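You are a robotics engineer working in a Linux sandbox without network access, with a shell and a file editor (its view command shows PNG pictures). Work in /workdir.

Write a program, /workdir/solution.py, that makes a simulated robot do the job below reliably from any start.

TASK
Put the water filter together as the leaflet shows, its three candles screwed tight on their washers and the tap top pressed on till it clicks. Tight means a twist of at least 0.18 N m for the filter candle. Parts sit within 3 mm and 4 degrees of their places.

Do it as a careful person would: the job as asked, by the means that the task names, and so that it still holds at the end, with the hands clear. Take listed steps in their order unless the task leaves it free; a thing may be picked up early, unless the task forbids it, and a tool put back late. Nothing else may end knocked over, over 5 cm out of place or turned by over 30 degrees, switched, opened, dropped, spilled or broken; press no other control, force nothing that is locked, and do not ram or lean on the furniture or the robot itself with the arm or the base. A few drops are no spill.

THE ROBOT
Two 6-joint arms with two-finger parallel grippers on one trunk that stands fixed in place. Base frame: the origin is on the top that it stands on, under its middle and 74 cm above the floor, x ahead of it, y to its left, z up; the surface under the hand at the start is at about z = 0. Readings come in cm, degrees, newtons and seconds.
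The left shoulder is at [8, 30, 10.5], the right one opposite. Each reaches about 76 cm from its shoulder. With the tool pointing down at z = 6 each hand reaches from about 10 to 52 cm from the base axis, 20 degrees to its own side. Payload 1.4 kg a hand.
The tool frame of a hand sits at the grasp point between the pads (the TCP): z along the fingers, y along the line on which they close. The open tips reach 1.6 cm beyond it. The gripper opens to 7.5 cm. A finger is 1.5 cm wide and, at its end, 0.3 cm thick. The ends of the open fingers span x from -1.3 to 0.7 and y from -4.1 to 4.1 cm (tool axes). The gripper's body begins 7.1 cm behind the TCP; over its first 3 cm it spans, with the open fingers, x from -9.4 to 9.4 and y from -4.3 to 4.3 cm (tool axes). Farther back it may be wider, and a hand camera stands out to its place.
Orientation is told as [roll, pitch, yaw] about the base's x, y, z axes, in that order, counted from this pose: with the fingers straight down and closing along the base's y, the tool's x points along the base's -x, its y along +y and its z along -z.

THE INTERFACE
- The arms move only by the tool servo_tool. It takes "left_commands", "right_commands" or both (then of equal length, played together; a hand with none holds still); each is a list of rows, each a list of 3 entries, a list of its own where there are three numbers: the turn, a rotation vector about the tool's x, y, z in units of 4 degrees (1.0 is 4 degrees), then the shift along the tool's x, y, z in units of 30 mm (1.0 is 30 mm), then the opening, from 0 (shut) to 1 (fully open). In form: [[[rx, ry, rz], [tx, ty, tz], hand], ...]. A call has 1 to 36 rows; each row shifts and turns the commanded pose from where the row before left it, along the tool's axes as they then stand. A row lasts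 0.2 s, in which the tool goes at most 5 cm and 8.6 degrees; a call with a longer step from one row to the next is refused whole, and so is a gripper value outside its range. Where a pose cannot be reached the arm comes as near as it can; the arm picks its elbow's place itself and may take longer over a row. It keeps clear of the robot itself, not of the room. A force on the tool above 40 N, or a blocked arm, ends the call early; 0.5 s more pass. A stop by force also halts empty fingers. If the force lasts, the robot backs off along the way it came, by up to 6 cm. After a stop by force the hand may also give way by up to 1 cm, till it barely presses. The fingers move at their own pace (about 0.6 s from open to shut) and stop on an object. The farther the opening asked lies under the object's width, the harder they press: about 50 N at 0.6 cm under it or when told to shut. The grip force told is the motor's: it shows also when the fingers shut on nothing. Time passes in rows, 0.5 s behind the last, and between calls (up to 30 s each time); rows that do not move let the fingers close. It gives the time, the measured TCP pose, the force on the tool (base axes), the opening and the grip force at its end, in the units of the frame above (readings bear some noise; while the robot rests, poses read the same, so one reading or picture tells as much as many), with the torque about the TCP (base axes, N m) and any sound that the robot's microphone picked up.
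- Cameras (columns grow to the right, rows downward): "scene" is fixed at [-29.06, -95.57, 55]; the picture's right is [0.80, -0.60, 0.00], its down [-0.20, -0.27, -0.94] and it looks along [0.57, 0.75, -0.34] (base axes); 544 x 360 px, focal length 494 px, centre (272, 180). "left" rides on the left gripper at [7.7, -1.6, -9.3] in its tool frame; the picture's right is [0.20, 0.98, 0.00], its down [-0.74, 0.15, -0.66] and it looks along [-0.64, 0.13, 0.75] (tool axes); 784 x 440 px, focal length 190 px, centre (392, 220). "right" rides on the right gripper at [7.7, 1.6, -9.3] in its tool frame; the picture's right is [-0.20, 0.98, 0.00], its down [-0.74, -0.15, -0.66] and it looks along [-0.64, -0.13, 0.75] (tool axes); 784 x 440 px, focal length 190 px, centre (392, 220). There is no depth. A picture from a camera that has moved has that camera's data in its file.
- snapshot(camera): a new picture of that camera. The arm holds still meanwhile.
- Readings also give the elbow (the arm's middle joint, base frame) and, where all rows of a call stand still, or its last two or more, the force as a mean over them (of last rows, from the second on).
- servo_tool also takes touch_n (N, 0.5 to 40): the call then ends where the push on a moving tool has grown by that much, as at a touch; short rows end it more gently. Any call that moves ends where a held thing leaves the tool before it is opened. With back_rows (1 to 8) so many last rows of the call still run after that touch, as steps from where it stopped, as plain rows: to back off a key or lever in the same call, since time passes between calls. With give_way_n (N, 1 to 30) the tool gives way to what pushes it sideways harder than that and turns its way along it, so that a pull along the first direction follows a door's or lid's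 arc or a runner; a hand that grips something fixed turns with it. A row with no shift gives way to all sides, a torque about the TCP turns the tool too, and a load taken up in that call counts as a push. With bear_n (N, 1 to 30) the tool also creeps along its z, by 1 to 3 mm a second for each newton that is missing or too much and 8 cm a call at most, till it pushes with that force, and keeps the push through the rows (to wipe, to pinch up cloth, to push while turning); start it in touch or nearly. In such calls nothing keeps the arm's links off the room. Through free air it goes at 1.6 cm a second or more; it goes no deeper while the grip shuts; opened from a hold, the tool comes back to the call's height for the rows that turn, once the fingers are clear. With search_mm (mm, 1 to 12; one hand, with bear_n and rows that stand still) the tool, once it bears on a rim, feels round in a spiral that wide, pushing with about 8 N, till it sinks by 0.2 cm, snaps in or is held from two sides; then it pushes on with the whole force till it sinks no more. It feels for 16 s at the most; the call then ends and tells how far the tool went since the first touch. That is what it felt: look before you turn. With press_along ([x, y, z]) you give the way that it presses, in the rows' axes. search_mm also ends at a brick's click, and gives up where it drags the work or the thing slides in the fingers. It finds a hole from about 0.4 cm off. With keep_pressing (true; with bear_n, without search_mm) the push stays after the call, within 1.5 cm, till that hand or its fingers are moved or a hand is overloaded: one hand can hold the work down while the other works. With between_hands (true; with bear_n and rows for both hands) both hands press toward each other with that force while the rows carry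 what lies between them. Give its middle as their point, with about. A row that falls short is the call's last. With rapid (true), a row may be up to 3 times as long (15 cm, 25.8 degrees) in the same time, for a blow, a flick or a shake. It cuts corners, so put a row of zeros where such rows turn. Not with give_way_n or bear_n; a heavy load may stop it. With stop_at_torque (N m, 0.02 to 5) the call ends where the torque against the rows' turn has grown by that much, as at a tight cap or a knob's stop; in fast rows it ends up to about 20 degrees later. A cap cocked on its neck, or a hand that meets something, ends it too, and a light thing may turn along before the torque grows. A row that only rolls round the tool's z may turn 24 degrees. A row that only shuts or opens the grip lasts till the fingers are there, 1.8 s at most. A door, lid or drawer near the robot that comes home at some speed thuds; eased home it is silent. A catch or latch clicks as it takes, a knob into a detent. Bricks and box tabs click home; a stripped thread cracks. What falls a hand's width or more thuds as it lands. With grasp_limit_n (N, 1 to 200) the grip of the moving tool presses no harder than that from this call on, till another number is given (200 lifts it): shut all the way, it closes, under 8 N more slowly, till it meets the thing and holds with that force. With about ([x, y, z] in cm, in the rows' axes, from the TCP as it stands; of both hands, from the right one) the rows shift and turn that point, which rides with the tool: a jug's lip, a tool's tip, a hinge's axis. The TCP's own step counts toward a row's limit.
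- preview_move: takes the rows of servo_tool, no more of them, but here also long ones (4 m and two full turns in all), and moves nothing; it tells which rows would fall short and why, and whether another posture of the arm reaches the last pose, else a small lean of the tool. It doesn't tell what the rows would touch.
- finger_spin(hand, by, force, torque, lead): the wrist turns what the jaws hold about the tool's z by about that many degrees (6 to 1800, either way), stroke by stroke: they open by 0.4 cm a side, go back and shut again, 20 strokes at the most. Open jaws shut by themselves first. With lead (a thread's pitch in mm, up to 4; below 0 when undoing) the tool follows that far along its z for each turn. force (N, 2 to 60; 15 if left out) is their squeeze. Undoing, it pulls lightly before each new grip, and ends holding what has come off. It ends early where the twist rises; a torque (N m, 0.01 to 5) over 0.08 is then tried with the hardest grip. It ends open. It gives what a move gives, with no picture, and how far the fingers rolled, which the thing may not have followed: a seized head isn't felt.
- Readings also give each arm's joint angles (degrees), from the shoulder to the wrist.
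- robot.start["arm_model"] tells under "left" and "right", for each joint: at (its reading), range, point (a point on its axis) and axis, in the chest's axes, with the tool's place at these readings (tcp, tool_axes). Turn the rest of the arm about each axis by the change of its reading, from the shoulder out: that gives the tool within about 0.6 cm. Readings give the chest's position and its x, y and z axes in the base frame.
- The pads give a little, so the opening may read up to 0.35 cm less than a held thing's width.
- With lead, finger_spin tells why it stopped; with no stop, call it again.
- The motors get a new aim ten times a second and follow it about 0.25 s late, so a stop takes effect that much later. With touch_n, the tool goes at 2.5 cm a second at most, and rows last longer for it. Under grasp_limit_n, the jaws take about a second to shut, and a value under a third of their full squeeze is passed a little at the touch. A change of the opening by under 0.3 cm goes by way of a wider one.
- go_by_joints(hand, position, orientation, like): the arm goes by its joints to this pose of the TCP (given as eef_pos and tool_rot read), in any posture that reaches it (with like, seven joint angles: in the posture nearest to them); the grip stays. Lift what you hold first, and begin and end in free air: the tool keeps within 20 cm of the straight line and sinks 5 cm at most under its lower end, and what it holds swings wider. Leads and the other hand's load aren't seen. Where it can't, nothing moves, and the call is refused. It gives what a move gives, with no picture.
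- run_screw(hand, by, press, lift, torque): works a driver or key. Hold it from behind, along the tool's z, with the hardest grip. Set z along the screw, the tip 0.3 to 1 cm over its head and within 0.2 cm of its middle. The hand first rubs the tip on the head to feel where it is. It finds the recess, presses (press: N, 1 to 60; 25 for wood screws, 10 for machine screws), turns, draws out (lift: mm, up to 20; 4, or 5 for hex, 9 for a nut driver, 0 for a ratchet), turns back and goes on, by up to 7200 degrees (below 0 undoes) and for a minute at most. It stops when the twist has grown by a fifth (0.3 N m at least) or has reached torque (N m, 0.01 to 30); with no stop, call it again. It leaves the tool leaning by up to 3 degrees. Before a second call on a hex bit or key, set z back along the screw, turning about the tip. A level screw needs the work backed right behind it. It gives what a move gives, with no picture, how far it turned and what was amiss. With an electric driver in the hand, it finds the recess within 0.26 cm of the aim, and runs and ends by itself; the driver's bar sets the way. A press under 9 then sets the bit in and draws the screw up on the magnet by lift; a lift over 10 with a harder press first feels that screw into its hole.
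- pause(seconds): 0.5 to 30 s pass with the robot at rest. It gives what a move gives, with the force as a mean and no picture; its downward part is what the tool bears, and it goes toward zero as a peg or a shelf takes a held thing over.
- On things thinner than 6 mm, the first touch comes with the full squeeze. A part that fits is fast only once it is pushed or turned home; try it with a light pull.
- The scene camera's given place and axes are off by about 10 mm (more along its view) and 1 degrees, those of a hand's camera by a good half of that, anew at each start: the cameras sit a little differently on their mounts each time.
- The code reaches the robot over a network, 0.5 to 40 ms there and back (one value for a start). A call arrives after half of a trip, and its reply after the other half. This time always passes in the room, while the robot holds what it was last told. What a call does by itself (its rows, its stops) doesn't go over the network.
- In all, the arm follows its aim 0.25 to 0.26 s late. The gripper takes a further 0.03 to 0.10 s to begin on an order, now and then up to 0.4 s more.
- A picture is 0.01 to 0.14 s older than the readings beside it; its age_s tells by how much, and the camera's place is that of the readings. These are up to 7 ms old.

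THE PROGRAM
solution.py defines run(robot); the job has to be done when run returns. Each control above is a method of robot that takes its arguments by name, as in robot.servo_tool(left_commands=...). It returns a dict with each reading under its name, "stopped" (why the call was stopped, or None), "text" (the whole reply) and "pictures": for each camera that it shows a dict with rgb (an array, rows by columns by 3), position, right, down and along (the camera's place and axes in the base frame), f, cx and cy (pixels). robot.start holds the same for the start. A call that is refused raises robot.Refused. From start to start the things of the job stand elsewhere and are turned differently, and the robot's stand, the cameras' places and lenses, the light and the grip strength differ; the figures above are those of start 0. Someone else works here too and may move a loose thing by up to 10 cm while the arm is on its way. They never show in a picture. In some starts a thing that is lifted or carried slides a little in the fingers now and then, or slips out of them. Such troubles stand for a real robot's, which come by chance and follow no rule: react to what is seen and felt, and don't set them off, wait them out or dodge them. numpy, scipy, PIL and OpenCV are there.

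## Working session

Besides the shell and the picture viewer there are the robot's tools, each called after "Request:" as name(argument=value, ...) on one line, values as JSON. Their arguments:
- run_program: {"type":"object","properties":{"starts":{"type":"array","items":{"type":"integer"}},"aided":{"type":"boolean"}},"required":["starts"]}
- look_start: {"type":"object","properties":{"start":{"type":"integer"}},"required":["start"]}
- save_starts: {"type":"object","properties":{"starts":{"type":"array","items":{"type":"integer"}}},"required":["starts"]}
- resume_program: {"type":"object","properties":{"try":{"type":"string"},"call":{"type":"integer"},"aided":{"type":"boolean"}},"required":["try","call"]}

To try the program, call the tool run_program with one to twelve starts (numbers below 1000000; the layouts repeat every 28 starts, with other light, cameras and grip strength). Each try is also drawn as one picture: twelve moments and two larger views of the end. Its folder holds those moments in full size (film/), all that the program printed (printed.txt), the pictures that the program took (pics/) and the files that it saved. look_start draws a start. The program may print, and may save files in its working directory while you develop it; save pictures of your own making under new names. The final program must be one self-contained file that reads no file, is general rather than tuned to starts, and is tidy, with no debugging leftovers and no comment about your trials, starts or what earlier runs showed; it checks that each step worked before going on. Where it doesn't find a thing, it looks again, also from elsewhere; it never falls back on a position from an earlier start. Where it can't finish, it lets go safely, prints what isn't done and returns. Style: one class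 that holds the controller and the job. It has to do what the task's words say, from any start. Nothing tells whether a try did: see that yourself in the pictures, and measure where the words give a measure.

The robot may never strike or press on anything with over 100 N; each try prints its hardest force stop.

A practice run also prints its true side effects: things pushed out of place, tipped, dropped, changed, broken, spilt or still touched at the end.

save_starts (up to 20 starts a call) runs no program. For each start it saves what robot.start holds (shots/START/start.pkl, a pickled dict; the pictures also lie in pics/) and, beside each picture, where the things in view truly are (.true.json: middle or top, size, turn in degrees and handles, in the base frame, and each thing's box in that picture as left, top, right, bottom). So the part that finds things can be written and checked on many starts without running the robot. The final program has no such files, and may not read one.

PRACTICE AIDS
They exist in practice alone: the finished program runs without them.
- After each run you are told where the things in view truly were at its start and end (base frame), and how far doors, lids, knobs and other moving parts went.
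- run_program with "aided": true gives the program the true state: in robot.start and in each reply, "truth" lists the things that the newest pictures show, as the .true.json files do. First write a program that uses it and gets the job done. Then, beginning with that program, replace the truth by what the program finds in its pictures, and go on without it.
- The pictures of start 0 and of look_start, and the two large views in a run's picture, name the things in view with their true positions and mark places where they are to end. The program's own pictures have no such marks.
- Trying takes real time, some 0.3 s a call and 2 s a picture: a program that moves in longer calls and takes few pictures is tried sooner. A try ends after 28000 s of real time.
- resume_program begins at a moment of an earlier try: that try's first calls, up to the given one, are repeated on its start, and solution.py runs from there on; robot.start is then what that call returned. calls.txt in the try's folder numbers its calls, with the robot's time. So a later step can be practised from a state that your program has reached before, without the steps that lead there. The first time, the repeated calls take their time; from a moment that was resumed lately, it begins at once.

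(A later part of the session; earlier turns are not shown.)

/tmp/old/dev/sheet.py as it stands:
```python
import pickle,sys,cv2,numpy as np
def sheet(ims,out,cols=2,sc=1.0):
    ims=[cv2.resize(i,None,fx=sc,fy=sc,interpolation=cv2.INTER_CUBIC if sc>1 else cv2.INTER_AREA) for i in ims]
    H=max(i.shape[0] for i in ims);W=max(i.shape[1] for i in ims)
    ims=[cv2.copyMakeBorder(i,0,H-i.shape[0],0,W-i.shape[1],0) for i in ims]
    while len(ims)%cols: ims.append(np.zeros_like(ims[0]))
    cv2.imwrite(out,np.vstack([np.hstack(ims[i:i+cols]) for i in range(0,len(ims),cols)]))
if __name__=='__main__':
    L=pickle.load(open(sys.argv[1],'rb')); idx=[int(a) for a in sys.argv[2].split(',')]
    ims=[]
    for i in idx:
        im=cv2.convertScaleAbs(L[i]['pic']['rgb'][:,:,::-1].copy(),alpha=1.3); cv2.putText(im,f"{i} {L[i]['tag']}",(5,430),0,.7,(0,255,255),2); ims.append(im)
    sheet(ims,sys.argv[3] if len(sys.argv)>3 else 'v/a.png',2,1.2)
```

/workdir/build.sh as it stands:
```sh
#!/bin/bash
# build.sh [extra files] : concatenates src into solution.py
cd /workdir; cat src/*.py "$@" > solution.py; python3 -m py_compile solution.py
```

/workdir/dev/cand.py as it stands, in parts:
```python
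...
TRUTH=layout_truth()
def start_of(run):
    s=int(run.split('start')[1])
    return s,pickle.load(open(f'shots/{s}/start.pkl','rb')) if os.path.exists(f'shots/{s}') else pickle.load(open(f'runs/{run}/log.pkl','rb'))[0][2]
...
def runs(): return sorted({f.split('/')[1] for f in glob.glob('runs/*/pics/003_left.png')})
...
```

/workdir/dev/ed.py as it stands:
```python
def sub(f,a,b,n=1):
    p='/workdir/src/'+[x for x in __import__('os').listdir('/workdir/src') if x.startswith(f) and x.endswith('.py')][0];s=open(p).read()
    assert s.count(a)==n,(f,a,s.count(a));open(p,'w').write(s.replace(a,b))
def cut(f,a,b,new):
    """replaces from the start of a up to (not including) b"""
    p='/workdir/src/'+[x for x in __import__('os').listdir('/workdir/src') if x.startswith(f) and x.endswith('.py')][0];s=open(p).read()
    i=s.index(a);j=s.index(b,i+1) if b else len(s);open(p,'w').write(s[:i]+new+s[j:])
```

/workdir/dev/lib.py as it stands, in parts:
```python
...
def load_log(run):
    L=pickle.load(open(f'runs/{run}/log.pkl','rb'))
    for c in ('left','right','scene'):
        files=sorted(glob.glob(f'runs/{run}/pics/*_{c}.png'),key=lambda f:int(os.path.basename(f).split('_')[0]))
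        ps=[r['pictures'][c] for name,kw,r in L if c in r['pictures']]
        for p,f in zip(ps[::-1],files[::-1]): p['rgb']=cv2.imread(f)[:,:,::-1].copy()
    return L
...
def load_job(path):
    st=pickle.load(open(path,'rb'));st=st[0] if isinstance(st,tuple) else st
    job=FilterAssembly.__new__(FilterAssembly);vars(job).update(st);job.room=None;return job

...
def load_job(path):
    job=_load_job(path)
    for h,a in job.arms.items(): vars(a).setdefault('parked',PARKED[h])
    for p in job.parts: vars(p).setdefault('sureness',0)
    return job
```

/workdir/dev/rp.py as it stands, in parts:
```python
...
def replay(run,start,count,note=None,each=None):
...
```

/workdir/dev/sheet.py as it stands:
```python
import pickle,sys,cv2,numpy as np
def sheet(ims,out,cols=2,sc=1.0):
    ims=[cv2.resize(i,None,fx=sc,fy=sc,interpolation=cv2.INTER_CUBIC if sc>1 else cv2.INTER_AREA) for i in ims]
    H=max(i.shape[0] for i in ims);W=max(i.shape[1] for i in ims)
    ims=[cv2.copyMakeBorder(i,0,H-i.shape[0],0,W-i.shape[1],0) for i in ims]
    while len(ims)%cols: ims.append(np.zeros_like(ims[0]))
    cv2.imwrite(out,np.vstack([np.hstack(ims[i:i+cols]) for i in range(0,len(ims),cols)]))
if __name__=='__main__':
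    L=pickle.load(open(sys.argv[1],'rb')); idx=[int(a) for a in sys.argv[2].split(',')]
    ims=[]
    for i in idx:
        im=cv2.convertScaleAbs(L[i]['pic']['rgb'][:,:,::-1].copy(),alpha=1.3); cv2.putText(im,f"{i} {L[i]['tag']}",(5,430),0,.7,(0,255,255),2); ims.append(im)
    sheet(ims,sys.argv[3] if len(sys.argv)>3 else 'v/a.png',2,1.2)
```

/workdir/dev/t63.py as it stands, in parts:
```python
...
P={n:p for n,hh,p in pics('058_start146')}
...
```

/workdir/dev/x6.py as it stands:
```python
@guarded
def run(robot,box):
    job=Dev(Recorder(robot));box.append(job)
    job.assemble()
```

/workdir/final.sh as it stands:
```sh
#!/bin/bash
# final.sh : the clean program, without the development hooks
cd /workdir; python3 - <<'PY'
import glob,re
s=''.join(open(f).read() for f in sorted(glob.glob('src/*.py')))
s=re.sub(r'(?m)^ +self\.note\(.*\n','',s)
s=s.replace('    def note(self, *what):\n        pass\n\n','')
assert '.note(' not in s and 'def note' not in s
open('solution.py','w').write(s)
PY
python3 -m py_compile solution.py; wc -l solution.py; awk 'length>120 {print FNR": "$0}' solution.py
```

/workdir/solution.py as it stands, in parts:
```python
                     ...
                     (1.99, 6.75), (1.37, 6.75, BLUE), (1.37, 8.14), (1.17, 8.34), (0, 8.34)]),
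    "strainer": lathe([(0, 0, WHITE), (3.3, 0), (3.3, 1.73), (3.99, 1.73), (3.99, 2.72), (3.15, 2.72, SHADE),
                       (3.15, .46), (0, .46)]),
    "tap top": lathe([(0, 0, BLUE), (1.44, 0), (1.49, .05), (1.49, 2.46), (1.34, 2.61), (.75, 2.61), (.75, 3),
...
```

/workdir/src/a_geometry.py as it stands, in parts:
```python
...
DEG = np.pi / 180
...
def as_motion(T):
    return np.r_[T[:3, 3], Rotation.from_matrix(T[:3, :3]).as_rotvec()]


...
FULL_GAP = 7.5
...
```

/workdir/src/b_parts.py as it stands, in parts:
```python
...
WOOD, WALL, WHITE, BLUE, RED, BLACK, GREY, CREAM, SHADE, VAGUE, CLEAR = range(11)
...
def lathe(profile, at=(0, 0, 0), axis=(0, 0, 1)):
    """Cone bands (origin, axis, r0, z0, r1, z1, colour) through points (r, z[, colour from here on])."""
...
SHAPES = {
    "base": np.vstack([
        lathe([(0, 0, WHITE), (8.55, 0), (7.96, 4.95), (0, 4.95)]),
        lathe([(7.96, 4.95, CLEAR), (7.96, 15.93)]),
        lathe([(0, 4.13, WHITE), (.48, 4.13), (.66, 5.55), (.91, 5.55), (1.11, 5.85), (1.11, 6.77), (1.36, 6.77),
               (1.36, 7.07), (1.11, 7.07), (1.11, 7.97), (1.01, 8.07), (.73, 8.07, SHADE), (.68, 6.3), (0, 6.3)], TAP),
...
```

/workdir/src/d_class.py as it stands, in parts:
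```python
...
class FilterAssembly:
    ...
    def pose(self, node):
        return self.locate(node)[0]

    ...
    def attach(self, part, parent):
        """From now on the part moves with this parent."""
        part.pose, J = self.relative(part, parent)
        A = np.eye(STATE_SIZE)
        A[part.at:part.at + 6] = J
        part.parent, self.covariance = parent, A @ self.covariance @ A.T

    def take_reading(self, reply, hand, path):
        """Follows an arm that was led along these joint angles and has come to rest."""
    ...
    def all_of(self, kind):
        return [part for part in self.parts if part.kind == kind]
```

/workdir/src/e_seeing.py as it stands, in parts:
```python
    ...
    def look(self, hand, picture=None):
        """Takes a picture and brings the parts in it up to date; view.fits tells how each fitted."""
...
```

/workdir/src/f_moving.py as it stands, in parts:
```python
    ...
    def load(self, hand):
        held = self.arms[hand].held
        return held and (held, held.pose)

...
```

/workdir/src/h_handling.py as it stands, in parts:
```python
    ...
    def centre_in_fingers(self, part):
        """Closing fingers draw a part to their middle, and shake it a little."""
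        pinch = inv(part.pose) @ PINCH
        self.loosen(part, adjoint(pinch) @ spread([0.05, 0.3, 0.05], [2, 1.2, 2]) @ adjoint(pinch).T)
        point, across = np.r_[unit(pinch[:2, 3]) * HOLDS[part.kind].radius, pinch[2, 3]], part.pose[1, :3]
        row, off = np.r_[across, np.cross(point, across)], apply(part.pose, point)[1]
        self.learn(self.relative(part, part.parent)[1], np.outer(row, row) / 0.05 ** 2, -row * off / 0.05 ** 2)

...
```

View /workdir/v/a.png

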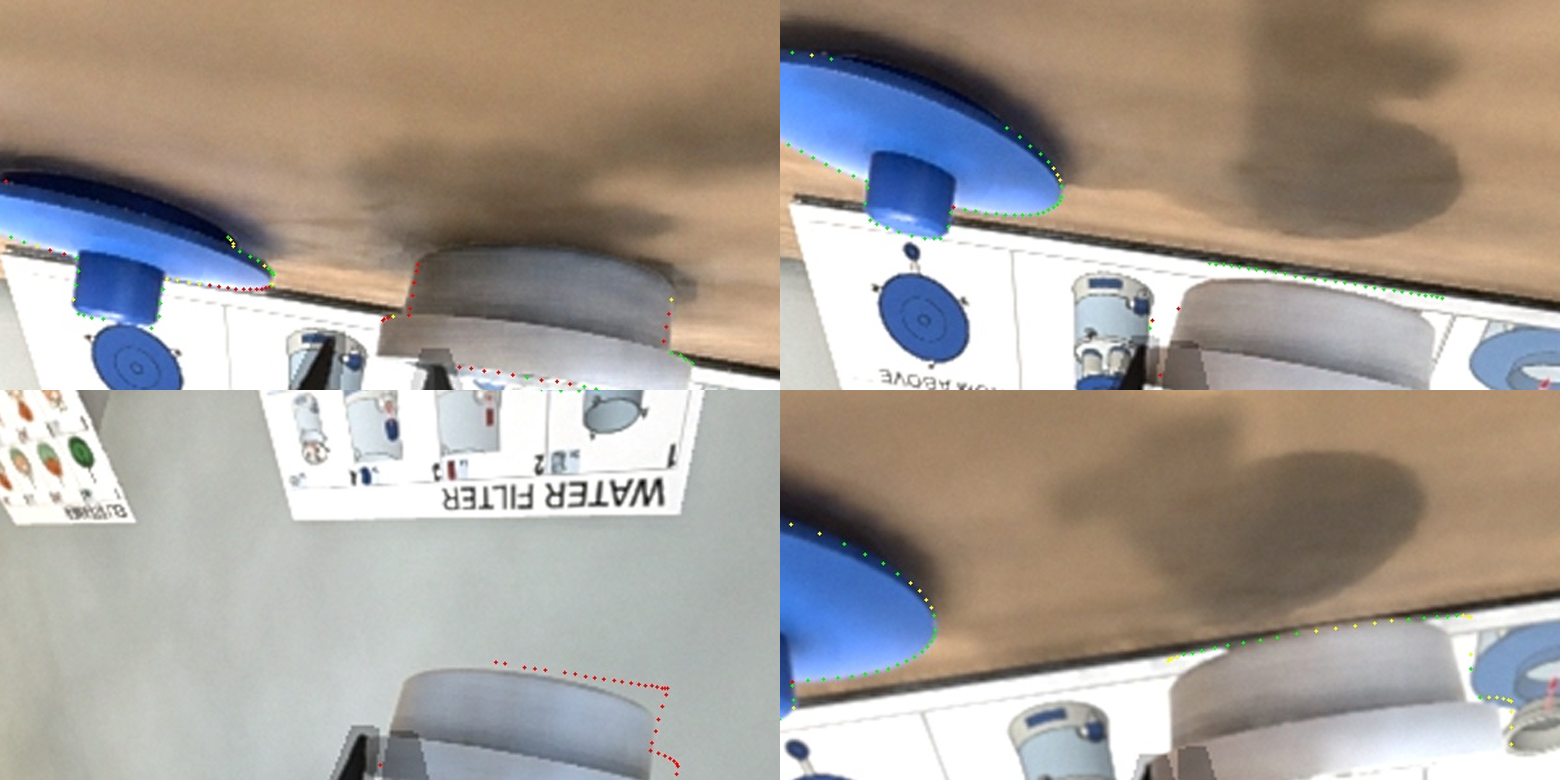

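```bash
cd /workdir && cat > dev/t64.py <<'EOF'
"""replays the strainer step of logged runs with several paints of the strainer"""
from rp import *
import lib,re
from multiprocessing import Pool
TAIL=[(3.15,2.72,SHADE),(3.15,.46),(0,.46)]
VAR={'white':[(0,0,WHITE),(3.3,0),(3.3,1.73),(3.99,1.73),(3.99,2.72)]+TAIL,
     'shade':[(0,0,SHADE),(3.3,0),(3.3,1.73),(3.99,1.73,WHITE),(3.99,2.72)]+TAIL}
def one(a):
    run,var=a;lib.SHAPES['strainer']=lathe(VAR[var]);L=load_log(run);notes=open(f'runs/{run}/notes.txt').read()
    st,n0,_=pickle.load(open(f'runs/{run}/ck_11.pkl','rb'));job=load_job(f'runs/{run}/ck_11.pkl');part=job.all_of('strainer')[0]
    shut=min(int(m) for m in re.findall(r'(?m)^(\d+) shut',notes) if int(m)>n0);out=[];held=False
    mish=[];job.note=lambda w,*b: mish.append(b[2].motion) if w=='mishap' and b[0] is part else None
    for n in range(n0+1,len(L)):
        name,kw,r=L[n]
        if name=='servo_tool':
            h='left' if 'left_commands' in kw else 'right';job.take_reading(r,h,[]);job.arms[h].gap=kw[h+'_commands'][-1][2]*FULL_GAP
            if n==shut:
                job.attach(part,h);job.arms[h].held=part;job.centre_in_fingers(part);part.gripped=part.pose;held=h
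            elif held==h and job.arms[h].gap>0: break
        else:
            part.missed=0;v=job.look(kw['camera'],r['pictures'][kw['camera']]);f=v.fits[part.at]
            out.append((bool(held),f.count if f else 0,f.share if f else np.nan,bool(f and f.good),bool(f and f.absent)))
    m=as_motion(inv(part.gripped)@part.pose)
    return run,var,out,len(mish),m
if __name__=='__main__':
    R=[r for r in sorted({f.split('/')[1] for f in glob.glob('runs/*/pics/003_left.png')}) if os.path.exists(f'runs/{r}/ck_11.pkl')]
    for run,var,out,nm,m in Pool(2).imap(one,[(r,v) for r in R for v in VAR]):
        print(run[4:],var,' '.join(('|' if o[0] and not p[0] else '')+f'{o[1]}:{o[2]*100:.0f}{"" if o[3] else "!" if not o[4] else "!!"}' for p,o in zip([out[0]]+out,out[:12])),'mishaps',nm,m[:3],(m[3:]/DEG).round(0),flush=True)
EOF
time python3 dev/t64.py
```

```text
start123 white 95:93 103:95 74:73 |41:81 mishaps 1 [-0.77 -0.04 -0.4 ] [ 1. 14.  2.]
start123 shade 99:93 115:96 65:75 |55:68 mishaps 0 [-0.01  0.04  0.11] [2. 0. 1.]
start127 white 101:94 125:91 38:27!! 104:89 125:92 60:71 |29:93 33:0!! 26:0!! 0:nan! 35:75 0:nan! mishaps 2 [-0.07  0.01  0.06] [2. 0. 0.]
start127 shade 115:96 139:91 87:60 118:89 139:93 70:75 |40:66 40:71 37:65 44:70 54:80 36:52! mishaps 2 [-0.2   0.    0.13] [ 2. -1.  3.]
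start146 white 85:99 116:91 78:76 |33:74 19:67 35:72 55:75 mishaps 0 [-0.04 -0.07  0.09] [0. 1. 1.]
start146 shade 88:99 149:88 86:66 |31:81 51:87 54:88 94:79 mishaps 1 [-0.11 -0.08  0.15] [ 1. -0.  1.]
real	0m14.417s
user	0m26.991s
sys	0m0.818s
```

```bash
cd /workdir && cp -r src /tmp/src_pre_shade && cat > dev/t65.py <<'EOF'
"""strainer fits in the surveys, with two paints"""
from cand import *
import lib
from t64 import VAR
def one(a):
    run,var=a;lib.SHAPES['strainer']=lathe(VAR[var]);s,start=start_of(run);truth=TRUTH[s%28];F=[];first=[]
    def each(job,n,h,v):
        for p in job.all_of('strainer'):
            first.append(len(job.sightings));f=v.fits.get(p.at)
            if f: F.append((f.count,f.share,f.colours,f.surprise,f.good,f.absent))
    job=replay(run,start,10,None,each);P=job.all_of('strainer')
    d=min([norm(P[0].pose[:2,3]-v) for k,v in truth.items() if k[0]=='strainer']) if P else 99
    return run,var,min(first,default=99),d,F
if __name__=='__main__':
    RR=[r for r in runs() if os.path.exists('shots/'+r.split('start')[1]) and r[:3] in('046','048','053')]
    R=list(Pool(2).imap(one,[(r,v) for r in RR for v in VAR]))
    for var in VAR:
        A=np.array([f for r in R if r[1]==var for f in r[4]],float)
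        print(var,'first',[r[2] for r in R if r[1]==var],'\n  d',np.array([r[3] for r in R if r[1]==var]).mean(),len(A),'mean n,share,col,sur,good,absent',A.mean(0).round(3).tolist())
EOF
time python3 dev/t65.py; sed 's/^job=load_job/import lib;from t64 import VAR;lib.SHAPES["strainer"]=lathe(VAR["shade"])\njob=load_job/' dev/t63.py > dev/t66.py; python3 dev/t66.py | sed -n 9,50p | cut -c1-150
```

```text
white first [7, 3, 1, 2, 2, 2, 2, 2, 2, 2, 2, 5, 2, 1, 2, 2, 2, 2, 2, 2, 2, 2, 4, 2, 2, 2, 4, 2, 7, 3, 2, 1, 2, 2, 2, 2] 
  d 0.817000704050535 242 mean n,share,col,sur,good,absent [45.607, 0.879, 0.944, 0.99, 0.934, 0.041]
shade first [7, 3, 1, 2, 2, 2, 2, 2, 2, 2, 2, 5, 2, 1, 2, 2, 2, 2, 2, 2, 2, 2, 4, 2, 2, 2, 4, 2, 7, 3, 2, 1, 2, 2, 2, 2] 
  d 0.8145281303301413 244 mean n,share,col,sur,good,absent [51.5, 0.843, 0.956, 1.031, 0.889, 0.041]
1 n16 sh0.00 col1.00 sur0 BAD (array([0., 0., 0.]), array([0., 0., 0.]))
-1 n34 sh0.92 col0.89 sur7 ok (array([-0.13,  0.14,  0.34]), array([ 3.71, -1.45,  0.78]))
571 n38 sh0.87 col1.00 sur1 ok in hand [0.04 0.05 0.12] [ 1.7  0.  -0.2] | to seat [ -1.04 -17.34 -24.53] cant 1.8 tool tilt 51
574 n72 sh0.92 col0.99 sur2 ok in hand [-0.05  0.01  0.17] [ 1.8 -0.4  0.4] | to seat [-7.23 -2.19  8.92] cant 9.4 tool tilt 61
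576 n38 sh0.91 col0.90 sur1 ok in hand [-0.09 -0.    0.17] [ 1.8 -0.4  0.7] | to seat [-0.1  0.1  4.5] cant 8.9 tool tilt 60
578 n46 sh0.93 col0.69 sur1 ok in hand [-0.13 -0.01  0.18] [ 1.9 -0.4  0.9] | to seat [0.41 0.09 1.29] cant 10.2 tool tilt 62
585 n11 sh0.90 col0.62 sur1 ok in hand [-0.13 -0.01  0.18] [ 1.9 -0.4  0.9] | to seat [0.17 0.09 0.59] cant 10.9 tool tilt 62
587 n16 sh0.97 col0.62 sur2 ok in hand [-0.14 -0.01  0.18] [ 2.  -0.3  0.9] | to seat [0.02 0.04 0.88] cant 9.1 tool tilt 61
594 n14 sh0.92 col0.58 sur1 BAD in hand [-0.14 -0.01  0.18] [ 2.  -0.3  0.9] | to seat [ 0.19 -0.12  0.6 ] cant 11.1 tool tilt 63
596 n20 sh0.95 col0.70 sur2 ok in hand [-0.16 -0.02  0.18] [ 2.  -0.2  1.1] | to seat [ 0.15 -0.13  1.56] cant 10.4 tool tilt 62
604 n13 sh0.75 col0.58 sur0 BAD in hand [-0.16 -0.02  0.18] [ 2.  -0.2  1.1] | to seat [0.18 0.03 0.69] cant 11.8 tool tilt 63
606 n17 sh0.88 col0.66 sur2 ok in hand [-0.17 -0.02  0.19] [ 2.1 -0.2  1.1] | to seat [0.04 0.05 1.27] cant 10.5 tool tilt 62
613 n15 sh0.79 col0.62 sur1 ok in hand [-0.18 -0.02  0.19] [ 2.1 -0.2  1.1] | to seat [ 0.15 -0.02  0.61] cant 11.4 tool tilt 63
615 n21 sh0.92 col0.88 sur3 ok in hand [-0.19 -0.03  0.19] [ 2.2 -0.1  1.2] | to seat [ 0.16 -0.12  4.82] cant 11.6 tool tilt 63
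617 n21 sh0.95 col0.97 sur3 ok in hand [-0.21 -0.03  0.19] [ 2.3 -0.1  1.3] | to seat [-3.29 -0.92  6.33] cant 11.3 tool tilt 63
619 n43 sh0.95 col0.81 sur7 ok in hand [-0.21 -0.04  0.2 ] [ 2.4 -0.1  1.3] | to seat [ 0.01 -0.38  2.39] cant 8.6 tool tilt 60
621 n19 sh0.89 col0.65 sur2 ok in hand [-0.21 -0.03  0.2 ] [ 2.5 -0.   1.4] | to seat [ 0.2  -0.18  1.09] cant 9.0 tool tilt 61
625 n16 sh0.62 col0.60 sur3 ok in hand [-0.22 -0.04  0.2 ] [ 2.5 -0.   1.4] | to seat [ 0.17 -0.2   0.53] cant 11.0 tool tilt 63
627 n13 sh0.61 col0.60 sur1 BAD in hand [-0.22 -0.04  0.2 ] [ 2.5 -0.   1.4] | to seat [-0.12 -0.33  0.49] cant 8.5 tool tilt 60
632 n12 sh0.78 col0.66 sur2 ok in hand [-0.49 -0.03 -0.13] [2.3 6.1 1.4] | to seat [-0.08 -0.31  0.12] cant 4.6 tool tilt 63
634 n19 sh0.36 col0.65 sur1 BAD in hand [-0.49 -0.03 -0.13] [2.3 6.1 1.4] | to seat [-0.41 -0.33  0.04] cant 2.3 tool tilt 60
640 n12 sh0.40 col0.64 sur0 BAD in hand [-0.49 -0.03 -0.13] [2.3 6.1 1.4] | to seat [-0.13 -0.37  0.08] cant 4.6 tool tilt 63
642 n11 sh0.29 col0.60 sur1 BAD in hand [-0.49 -0.03 -0.13] [2.3 6.1 1.4] | to seat [-0.36 -0.35  0.05] cant 2.3 tool tilt 60
649 n11 sh0.29 col0.65 sur1 BAD in hand [-0.49 -0.03 -0.13] [2.3 6.1 1.4] | to seat [-0.06 -0.37  0.  ] cant 3.2 tool tilt 61
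651 n24 sh0.91 col0.88 sur4 ok in hand [-0.23  0.08  0.31] [5.1 0.5 1.4] | to seat [-1.2  -0.45  4.34] cant 9.1 tool tilt 61
653 n33 sh0.92 col0.94 sur0 ok in hand [-0.21  0.08  0.38] [ 5.3 -0.8  1.6] | to seat [-4.63 -1.13  5.95] cant 9.7 tool tilt 61
655 n65 sh0.91 col0.86 sur0 ok in hand [-0.23  0.06  0.38] [ 5.3 -0.7  1.8] | to seat [-0.22 -0.03  2.55] cant 8.1 tool tilt 59
657 n32 sh0.88 col0.71 sur1 ok in hand [-0.25  0.06  0.39] [ 5.4 -0.8  1.9] | to seat [0.24 0.09 1.26] cant 9.4 tool tilt 61
665 n14 sh0.92 col0.75 sur1 ok in hand [-0.26  0.1   0.48] [ 6.7 -0.6  1.9] | to seat [ 0.09 -0.1   0.46] cant 10.2 tool tilt 61
667 n30 sh0.72 col0.74 sur0 ok in hand [-0.26  0.11  0.52] [ 6.8 -1.1  2.1] | to seat [ 0.01 -0.05  0.52] cant 8.8 tool tilt 59
672 n29 sh0.71 col0.76 sur1 ok in hand [-0.24  0.12  0.52] [ 7.1 -1.1  1.9] | to seat [ 0.13 -0.18  0.59] cant 11.2 tool tilt 62
674 n10 sh0.82 col0.72 sur0 ok in hand [-0.25  0.12  0.53] [ 7.1 -1.1  1.9] | to seat [-0.05 -0.29  0.54] cant 9.0 tool tilt 59
679 n9 sh0.71 col0.71 sur0 ok in hand [-0.24  0.12  0.53] [ 7.2 -1.   1.8] | to seat [ 0.08 -0.27  0.68] cant 11.6 tool tilt 62
681 n17 sh0.90 col0.65 sur0 ok in hand [-0.22  0.12  0.53] [ 7.2 -1.1  1.7] | to seat [ 0.01 -0.29  0.69] cant 8.9 tool tilt 59
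686 n11 sh0.78 col0.75 sur0 ok in hand [-0.21  0.12  0.53] [ 7.3 -1.   1.6] | to seat [ 0.19 -0.23  0.66] cant 11.3 tool tilt 62
688 n15 sh0.93 col0.73 sur0 ok in hand [-0.21  0.12  0.53] [ 7.3 -1.   1.6] | to seat [-2.5  -1.07  3.05] cant 23.9 tool tilt 75
690 n17 sh0.83 col0.97 sur0 ok in hand [-0.21  0.12  0.53] [ 7.3 -1.   1.6] | to seat [-6.08 -2.16  3.52] cant 23.9 tool tilt 75
now [1.54, 1.54, -1.0, -1.0, -1.0, 1.54, -1.0, -1.0, -1.0, 1.48, 1.52, -1.0]
0 0 [1.76, 1.76, -1.0, -1.0, 1.76, -1.0, 1.66, -1.0, -1.0, -1.0, 1.73, -1.0]
0 4 [1.73, 1.73, -1.0, -1.0, 1.73, -1.0, 1.64, -1.0, -1.0, -1.0, 1.69, 1.6]
0 8 [1.48, 1.48, -1.0, -1.0, -1.0, 1.48, -1.0, -1.0, -1.0, 1.43, 1.47, -1.0]
0 -4 [1.79, 1.79, -1.0, -1.0, -1.0, -1.0, -1.0, -1.0, 1.79, -1.0, 1.77, 1.79]
real	5m26.569s
user	10m18.821s
sys	0m8.784s
```

```bash
cd /workdir/dev && cat > _e.py <<'EOF'
from ed import *
sub('b','''lathe([(0, 0, WHITE), (3.3, 0), (3.3, 1.73), (3.99, 1.73), (3.99, 2.72), (3.15, 2.72, SHADE),
''','''lathe([(0, 0, SHADE), (3.3, 0), (3.3, 1.73), (3.99, 1.73, WHITE), (3.99, 2.72), (3.15, 2.72, SHADE),
''')
EOF
python3 _e.py; cd ..; ./final.sh; cp solution.py /tmp/final_v5.py; rm -rf /tmp/src_bak13; cp -r src /tmp/src_bak13; ./build.sh dev/harness.py dev/x6.py
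```

```text
2174 solution.py
```

Request:
run_program(starts=[678,687,683,706,715,700], aided=true)

```text
start 678: the program ran to its end; ended at 895 s after 590 calls; force stops 0; side effects: none; picture: runs/060_start678/film.png
truly, at the start (base frame, cm): water filter base middle [39.7, 5.0, 8.8], turned -90.0 degrees; tap seal middle [19.0, -0.3, 1.3], turned 57.0 degrees; candle deck middle [26.0, 34.8, 2.1], turned 169.0 degrees; sealing washer middle [33.0, -12.3, 0.4], turned -128.0 degrees; sealing washer middle [24.4, 2.8, 0.4], turned -93.0 degrees; upper tank middle [51.5, 27.9, 5.6], turned 43.0 degrees; filter lid middle [30.5, -25.5, 1.4], turned -90.0 degrees; strainer cup middle [49.4, -10.1, 1.4], turned 6.0 degrees; filler cap middle [47.3, -26.5, 1.5], turned 116.0 degrees; filter candle middle [29.5, 19.1, 4.2], turned 61.0 degrees; filter candle middle [17.0, 8.7, 4.2], turned -106.0 degrees; filter candle middle [18.2, 17.1, 4.2], turned -61.0 degrees; idli mould middle [46.5, -42.3, 2.1], turned -110.0 degrees; idli mould middle [30.0, -43.3, 2.1], turned -55.0 degrees; water filter leaflet middle [66.4, -13.4, 13.3], turned -90.0 degrees; steamer hood middle [51.0, -60.0, 8.8], turned -90.0 degrees
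truly, at the end (base frame, cm): water filter base middle [39.5, 5.9, 8.8], turned -99.0 degrees; candle deck middle [40.9, 6.4, 17.4], turned 21.0 degrees; sealing washer middle [43.9, 8.9, 16.8], turned -120.0 degrees; upper tank middle [41.3, 5.7, 22.0], turned 5.0 degrees; filter lid middle [41.3, 5.7, 28.3], turned -64.0 degrees; filler cap middle [41.4, 5.7, 31.5], turned 161.0 degrees; tap top middle [29.2, 7.4, 8.7], turned 79.0 degrees; filter candle middle [42.7, 1.7, 21.4], turned 58.0 degrees; filter candle middle [43.9, 8.8, 21.4], turned -55.0 degrees; filter candle middle [37.1, 6.3, 21.4], turned -10.0 degrees; idli mould middle [30.0, -43.3, 2.1], turned -55.0 degrees; idli mould middle [27.9, -59.0, 2.1], turned -90.0 degrees; idli mould middle [46.5, -42.3, 2.1], turned -110.0 degrees; steamer hood middle [51.0, -60.0, 8.8], turned -90.0 degrees; post knob middle [23.0, -72.0, 1.1], turned -90.0 degrees
Setback: the tank has slipped out of the fingers.
Setback: the tank has slipped out of the fingers.
The water filter is put together; its candles are tight at 0.39, 0.32, 0.30 N m.

start 687: the program ran to its end; ended at 875 s after 568 calls; force stops 0; side effects: none; picture: runs/060_start687/film.png
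truly, at the start (base frame, cm): water filter base middle [39.7, 5.0, 8.8], turned -90.0 degrees; tap seal middle [14.6, -2.9, 1.3], turned -162.0 degrees; candle deck middle [33.8, 34.2, 2.1], turned -89.0 degrees; sealing washer middle [36.6, -9.6, 0.4], turned 50.0 degrees; sealing washer middle [13.1, -10.0, 0.4], turned 88.0 degrees; upper tank middle [62.3, 24.4, 5.6], turned -88.0 degrees; filter lid middle [30.5, -25.5, 1.4], turned -90.0 degrees; strainer cup middle [49.1, -12.8, 1.4], turned 88.0 degrees; filler cap middle [48.9, -24.3, 1.5], turned -82.0 degrees; tap top middle [20.8, -5.6, 1.6], turned -61.0 degrees; filter candle middle [19.3, 32.9, 4.2], turned 63.0 degrees; filter candle middle [30.7, 19.2, 4.2], turned 110.0 degrees; filter candle middle [16.7, 8.0, 4.2], turned 66.0 degrees; idli mould middle [46.5, -42.3, 2.1], turned -110.0 degrees; idli mould middle [30.0, -43.3, 2.1], turned -55.0 degrees; water filter leaflet middle [66.9, -15.0, 13.3], turned -90.0 degrees
truly, at the end (base frame, cm): water filter base middle [39.4, 5.2, 8.8], turned -91.0 degrees; candle deck middle [42.1, 5.1, 17.4], turned -92.0 degrees; upper tank middle [41.3, 5.2, 22.0], turned -111.0 degrees; filter lid middle [41.3, 5.1, 28.3], turned -48.0 degrees; strainer cup middle [41.3, 5.1, 29.3], turned 107.0 degrees; filler cap middle [41.2, 5.1, 31.5], turned -48.0 degrees; tap top middle [29.0, 5.4, 8.7], turned -41.0 degrees; filter candle middle [37.0, 5.3, 21.4], turned -11.0 degrees; filter candle middle [43.2, 1.5, 21.4], turned 81.0 degrees; filter candle middle [43.4, 8.7, 21.4], turned 93.0 degrees; idli mould middle [30.0, -43.3, 2.1], turned -55.0 degrees; idli mould middle [27.9, -59.0, 2.1], turned -90.0 degrees; idli mould middle [46.5, -42.3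, 2.1], turned -110.0 degrees; steamer hood middle [51.0, -60.0, 8.8], turned -90.0 degrees
Setback: the candle is not where it was.
The water filter is put together; its candles are tight at 0.41, 0.36, 0.34 N m.

start 683: the program ran to its end; ended at 904 s after 581 calls; force stops 0; side effects: none; picture: runs/060_start683/film.png
truly, at the start (base frame, cm): water filter base middle [39.7, 0.0, 8.8], turned -90.0 degrees; tap seal middle [54.3, -5.6, 1.3], turned -13.0 degrees; candle deck middle [24.1, 29.1, 2.1], turned 168.0 degrees; sealing washer middle [20.2, -15.1, 0.4], turned 93.0 degrees; sealing washer middle [42.4, -15.6, 0.4], turned -150.0 degrees; sealing washer middle [15.5, -25.6, 0.4], turned 11.0 degrees; upper tank middle [53.6, 24.3, 5.6], turned -179.0 degrees; filter lid middle [32.4, -29.0, 1.4], turned -96.0 degrees; strainer cup middle [51.3, -17.7, 1.4], turned -88.0 degrees; filler cap middle [49.4, -30.2, 1.5], turned -122.0 degrees; tap top middle [18.9, -6.7, 1.6], turned -58.0 degrees; filter candle middle [39.4, 18.7, 4.2], turned 165.0 degrees; filter candle middle [21.7, 1.3, 4.2], turned 166.0 degrees; filter candle middle [27.7, -15.8, 4.2], turned -4.0 degrees; idli mould middle [46.5, -47.3, 2.1], turned -110.0 degrees; idli mould middle [30.0, -48.3, 2.1], turned -55.0 degrees
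truly, at the end (base frame, cm): water filter base middle [39.6, 0.3, 8.8], turned -93.0 degrees; candle deck middle [41.0, 1.0, 17.4], turned 27.0 degrees; upper tank middle [41.5, 0.2, 22.0], turned 150.0 degrees; filter lid middle [41.5, 0.1, 28.3], turned -64.0 degrees; strainer cup middle [41.5, 0.2, 29.3], turned -63.0 degrees; filler cap middle [41.5, 0.1, 31.5], turned -80.0 degrees; tap top middle [29.2, 0.8, 8.7], turned -60.0 degrees; filter candle middle [37.2, 0.5, 21.4], turned -177.0 degrees; filter candle middle [43.7, 3.7, 21.4], turned 6.0 degrees; idli mould middle [30.0, -48.3, 2.1], turned -55.0 degrees; idli mould middle [27.9, -64.0, 2.1], turned -90.0 degrees; idli mould middle [46.5, -47.3, 2.1], turned -110.0 degrees
The water filter is put together; its candles are tight at 0.32, 0.30, 0.35 N m.

start 706: the program ran to its end; ended at 875 s after 572 calls; force stops 0; side effects: none; picture: runs/060_start706/film.png
truly, at the start (base frame, cm): water filter base middle [39.7, 5.0, 8.8], turned -90.0 degrees; candle deck middle [26.0, 34.8, 2.1], turned 169.0 degrees; sealing washer middle [33.0, -12.3, 0.4], turned -128.0 degrees; sealing washer middle [24.4, 2.8, 0.4], turned -93.0 degrees; upper tank middle [51.5, 27.9, 5.6], turned 43.0 degrees; filter lid middle [30.5, -25.5, 1.4], turned -90.0 degrees; strainer cup middle [49.4, -10.1, 1.4], turned 6.0 degrees; filler cap middle [47.3, -26.5, 1.5], turned 116.0 degrees; filter candle middle [29.5, 19.1, 4.2], turned 61.0 degrees; filter candle middle [17.0, 8.7, 4.2], turned -106.0 degrees; filter candle middle [18.2, 17.1, 4.2], turned -61.0 degrees; idli mould middle [46.5, -42.3, 2.1], turned -110.0 degrees; idli mould middle [30.0, -43.3, 2.1], turned -55.0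 degrees; water filter leaflet middle [66.4, -13.4, 13.3], turned -90.0 degrees; steamer hood middle [51.0, -60.0, 8.8], turned -90.0 degrees; idli mould middle [27.9, -59.0, 2.1], turned -90.0 degrees
truly, at the end (base frame, cm): water filter base middle [40.0, 6.9, 8.8], turned -105.0 degrees; candle deck middle [41.5, 7.3, 17.4], turned 14.0 degrees; upper tank middle [41.8, 6.4, 22.0], turned 10.0 degrees; filter lid middle [41.9, 6.4, 28.3], turned -65.0 degrees; strainer cup middle [41.9, 6.3, 29.3], turned -36.0 degrees; filler cap middle [41.9, 6.3, 31.5], turned 176.0 degrees; filter candle middle [42.8, 2.4, 21.4], turned 51.0 degrees; filter candle middle [44.8, 9.4, 21.4], turned -54.0 degrees; filter candle middle [37.7, 7.6, 21.4], turned 0.0 degrees; idli mould middle [30.0, -43.3, 2.1], turned -55.0 degrees; idli mould middle [27.9, -59.0, 2.1], turned -90.0 degrees; idli mould middle [46.5, -42.3, 2.1], turned -110.0 degrees; steamer hood middle [51.0, -60.0, 8.8], turned -90.0 degrees; post knob middle [23.0, -72.0, 1.1], turned -90.0 degrees
Setback: the cap needs another grip.
The water filter is put together; its candles are tight at 0.32, 0.31, 0.35 N m.

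start 715: the program ran to its end; ended at 912 s after 591 calls; force stops 0; side effects: none; picture: runs/060_start715/film.png
truly, at the start (base frame, cm): water filter base middle [39.7, 5.0, 8.8], turned -90.0 degrees; candle deck middle [33.8, 34.2, 2.1], turned -89.0 degrees; sealing washer middle [36.6, -9.6, 0.4], turned 50.0 degrees; sealing washer middle [13.1, -10.0, 0.4], turned 88.0 degrees; sealing washer middle [27.5, -8.9, 0.4], turned -63.0 degrees; upper tank middle [62.3, 24.4, 5.6], turned -88.0 degrees; filter lid middle [30.5, -25.5, 1.4], turned -90.0 degrees; strainer cup middle [49.1, -12.8, 1.4], turned 88.0 degrees; filler cap middle [48.9, -24.3, 1.5], turned -82.0 degrees; tap top middle [20.8, -5.6, 1.6], turned -61.0 degrees; filter candle middle [19.3, 32.9, 4.2], turned 63.0 degrees; filter candle middle [30.7, 19.2, 4.2], turned 110.0 degrees; filter candle middle [16.7, 8.0, 4.2], turned 66.0 degrees; idli mould middle [46.5, -42.3, 2.1], turned -110.0 degrees; idli mould middle [30.0, -43.3, 2.1], turned -55.0 degrees; water filter leaflet middle [66.9, -15.0, 13.3], turned -90.0 degrees
truly, at the end (base frame, cm): water filter base middle [39.4, 5.4, 8.8], turned -92.0 degrees; candle deck middle [42.1, 5.3, 17.4], turned -93.0 degrees; upper tank middle [41.3, 5.3, 22.0], turned -112.0 degrees; filter lid middle [41.4, 5.3, 28.3], turned -52.0 degrees; strainer cup middle [41.4, 5.3, 29.3], turned 109.0 degrees; filler cap middle [41.4, 5.4, 31.5], turned -13.0 degrees; tap top middle [29.0, 5.8, 8.7], turned -38.0 degrees; filter candle middle [37.0, 5.5, 21.4], turned -12.0 degrees; filter candle middle [43.5, 8.8, 21.4], turned 120.0 degrees; idli mould middle [30.0, -43.3, 2.1], turned -55.0 degrees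; idli mould middle [27.9, -59.0, 2.1], turned -90.0 degrees; idli mould middle [46.5, -42.3, 2.1], turned -110.0 degrees; steamer hood middle [51.0, -60.0, 8.8], turned -90.0 degrees
Setback: the cap needs another grip.
The water filter is put together; its candles are tight at 0.33, 0.35, 0.33 N m.

start 700: the program ran to its end; ended at 854 s after 561 calls; force stops 0; side effects: none; picture: runs/060_start700/film.png
truly, at the start (base frame, cm): water filter base middle [39.7, 5.0, 8.8], turned -90.0 degrees; tap seal middle [14.9, 20.3, 1.3], turned -97.0 degrees; candle deck middle [33.4, 37.1, 2.1], turned 26.0 degrees; sealing washer middle [31.2, -11.0, 0.4], turned 179.0 degrees; sealing washer middle [11.5, 5.6, 0.4], turned 3.0 degrees; sealing washer middle [15.1, -2.4, 0.4], turned -176.0 degrees; upper tank middle [58.7, 30.9, 5.6], turned -97.0 degrees; filter lid middle [30.5, -25.5, 1.4], turned -90.0 degrees; strainer cup middle [47.4, -11.7, 1.4], turned 20.0 degrees; filler cap middle [46.6, -24.1, 1.5], turned -148.0 degrees; tap top middle [20.7, -4.2, 1.6], turned 163.0 degrees; filter candle middle [26.1, 19.4, 4.2], turned -81.0 degrees; filter candle middle [21.0, 8.3, 4.2], turned -37.0 degrees; filter candle middle [12.6, -11.6, 4.2], turned 104.0 degrees; idli mould middle [46.5, -42.3, 2.1], turned -110.0 degrees; idli mould middle [30.0, -43.3, 2.1], turned -55.0 degrees
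truly, at the end (base frame, cm): water filter base middle [39.7, 5.9, 8.8], turned -97.0 degrees; candle deck middle [41.2, 6.5, 17.4], turned 22.0 degrees; upper tank middle [41.5, 5.8, 22.0], turned -131.0 degrees; filter lid middle [41.4, 5.7, 28.3], turned -57.0 degrees; strainer cup middle [41.4, 5.7, 29.3], turned -18.0 degrees; filler cap middle [41.3, 5.6, 31.5], turned -110.0 degrees; tap top middle [29.4, 7.1, 8.7], turned -159.0 degrees; filter candle middle [37.4, 6.2, 21.4], turned -138.0 degrees; filter candle middle [44.1, 9.0, 21.4], turned -38.0 degrees; filter candle middle [43.1, 1.8, 21.4], turned 139.0 degrees; idli mould middle [30.0, -43.3, 2.1], turned -55.0 degrees; idli mould middle [27.9, -59.0, 2.1], turned -90.0 degrees; idli mould middle [46.5, -42.3, 2.1], turned -110.0 degrees; steamer hood middle [51.0, -60.0, 8.8], turned -90.0 degrees; post knob middle [23.0, -72.0, 1.1], turned -90.0 degrees
Setback: the washer is not where it was.
The water filter is put together; its candles are tight at 0.29, 0.42, 0.35 N m.
```

```bash
cd /workdir && ./final.sh >/dev/null; for s in 678 687 683 706 715 700; do echo == $s; sed -n '/STEP strainer/,$p' runs/060_start$s/notes.txt | grep -E "plan|SETBACK|MISHAP|seated|lower" | cut -c1-190 | sed 's/sig \[[^]]*\]//; s/F \[[^]]*\]//'; done
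```

```text
== 678
538 plan strainer [ 48.6 -10.8   0. ] right 1.05  tilt 52 yaw 20 
561 lower strainer est [0.25 0.2  0.71] [ 0.1 -0.1 -0.1]  true [-0.    0.1   0.06] 8 0  0.65 0
562 lower strainer est [0.27 0.16 0.56] [ 0.6 -1.4 -0.3]  true [-0.03  0.09 -0.14] 9 0  -0.35 0
563 lower strainer est [ 0.12  0.04 -0.01] [ 0.1 -0.7 -0.4]  true [-0.31  0.04 -0.6 ] 8 0  -0.35 0.3
567 seated strainer est [ 0.02  0.09 -0.01] [ 0.  0. -0.]  true [-0.02  0.15  0.04] 0 0 
567 plan cap [ 46.1 -27.2   0. ] right 1.04  tilt 48 yaw 0 
584 lower cap est [ 0.04  0.03 -0.18] [0.1 0.1 0.1]  true [-0.43  0.01 -1.02] 10 0  -0.35 0
588 seated cap est [-0.01  0.05 -0.02] [ 0.1 -0.8 -0. ]  true [-0.   -0.06 -0.02] 0 0 
== 687
517 plan strainer [ 49.6 -12.1  -0. ] right 1.04  tilt 52 yaw 20 
539 lower strainer est [0.07 0.03 0.62] [-0.1  0.1  0.2]  true [-0.18 -0.01 -0.01] 8 0  0.65 0
540 lower strainer est [ 0.02  0.04 -0.03] [ 0.1 -0.3  0.2]  true [-0.18 -0.08 -0.71] 8 0  -0.35 0
544 seated strainer est [-0.05  0.   -0.  ] [-0.1 -0.3  0. ]  true [ 0.   -0.03  0.04] 0 0 
544 plan cap [ 49.7 -23.7   0. ] right 1.04  tilt 48 yaw 10 
562 lower cap est [-0.11  0.03 -0.16] [ 0.1 -0.2 -0.1]  true [-0.54 -0.   -0.79] 11 0  -0.35 0
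566 seated cap est [-0.04  0.01 -0.03] [ 0.1 -0.7  0. ]  true [-0.09  0.07 -0.02] 0 0 
== 683
529 plan strainer [ 51.6 -17.2   0. ] right 1.31  tilt 48 yaw 10 
551 lower strainer est [0.1  0.01 0.57] [-0.1  0.1  0.1]  true [-0.08 -0.01 -0.02] 8 0  0.65 0
552 lower strainer est [-0.04 -0.02  0.04] [ 0.1 -0.7  0.1]  true [-0.29 -0.08 -0.6 ] 9 0  -0.35 0
556 seated strainer est [0.03 0.04 0.  ] [-0.  -0.2 -0. ]  true [0.06 0.07 0.04] 0 0 
556 plan cap [ 49.8 -29.9   0. ] right 1.25  tilt 48 yaw 0 
576 lower cap est [-0.05 -0.08 -0.07] [-0.2 -0.6 -0.1]  true [-0.52 -0.   -1.1 ] 12 0  -0.35 0
580 seated cap est [-0.02 -0.01 -0.04] [ 0.  -0.8  0. ]  true [-0.07 -0.07 -0.02] 0 0 
== 706
504 plan strainer [48.2 -9.5  0. ] left 0.98  tilt 52 yaw 0 
522 lower strainer est [-0.05  0.04  0.56] [-0.   0.3  0. ]  true [0.07 0.05 0.64] 0 0  0.65 0
523 lower strainer est [ 0.07  0.07 -0.  ] [ 0.1 -0.5 -0.1]  true [ 0.14 -0.03  0.04] 1 0  -0.35 0
527 seated strainer est [ 0.03  0.02 -0.  ] [-0.   0.2  0. ]  true [0.07 0.05 0.04] 0 0 
527 plan cap [ 46.1 -25.9   0. ] right 1.04  tilt 48 yaw 10 
543 lower cap est [ 0.24 -0.01  0.08] [ 0.3 -1.   0.1]  true None 0 None  -0.3 0.0
547 SETBACK the cap needs another grip ['place']
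549 plan cap [26.1 -9.   0. ] left 1.45  tilt 48 yaw -60 
567 lower cap est [-0.03 -0.08 -0.11] [-0.7  0.1  0. ]  true [ 0.08  0.14 -0.4 ] 4 0  -0.35 0
571 seated cap est [-0.02 -0.1  -0.04] [-0.6 -0.  -0. ]  true [-0.02  0.01 -0.02] 0 0 
== 715
516 plan strainer [ 49.7 -12.5  -0. ] right 1.04  tilt 52 yaw 20 
537 lower strainer est [0.02 0.03 0.57] [-0.   0.3 -0.1]  true [-0.19 -0.08 -0.  ] 8 0  0.65 0
538 lower strainer est [-0.03  0.05  0.  ] [ 0.2 -0.5 -0.1]  true [-0.28 -0.11 -0.7 ] 8 0  -0.35 0
542 seated strainer est [0.05 0.03 0.  ] [-0.1 -0.2  0. ]  true [ 0.03 -0.01  0.04] 0 0 
542 plan cap [ 49.7 -24.1   0. ] right 1.04  tilt 48 yaw 10 
557 lower cap est [0.08 0.08 0.08] [ 0.3 -0.9  0.1]  true None 0 None  -0.3 0.0
561 SETBACK the cap needs another grip ['place']
563 plan cap [26.  -5.9  0. ] left 1.46  tilt 48 yaw -60 
586 lower cap est [ 0.02  0.02 -0.11] [-0.6  0.2  0. ]  true [ 0.11  0.3  -0.76] 8 0  -0.35 0
590 seated cap est [ 0.06 -0.02 -0.02] [-0.7  0.   0. ]  true [ 0.11  0.01 -0.02] 0 0 
== 700
513 plan strainer [ 47.3 -11.3  -0. ] left 1.1  tilt 48 yaw -10 
531 lower strainer est [-0.07 -0.15  0.48] [ 0.  -0.1  0.1]  true [ 0.   -0.01  0.54] 1 0  0.65 0
532 lower strainer est [-0.02 -0.07  0.04] [ 0.  -0.9  0.1]  true [ 0.   -0.01  0.04] 2 0  -0.35 0
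536 seated strainer est [-0.09 -0.    0.02] [ 0.1 -0.2  0. ]  true [-0.06  0.07  0.04] 0 0 
536 plan cap [ 46.6 -23.7  -0. ] right 1.04  tilt 48 yaw 10 
555 lower cap est [ 0.03 -0.01 -0.15] [ 0.  -0.5  0. ]  true [-0.4  -0.21 -1.02] 12 0  -0.35 0
559 seated cap est [-0.08  0.12 -0.02] [ 0.1 -0.7 -0. ]  true [-0.14  0.06 -0.02] 0 0 
```

```bash
cd /workdir && cmp solution.py /tmp/final_v5.py && echo clean
```

```text
clean
```

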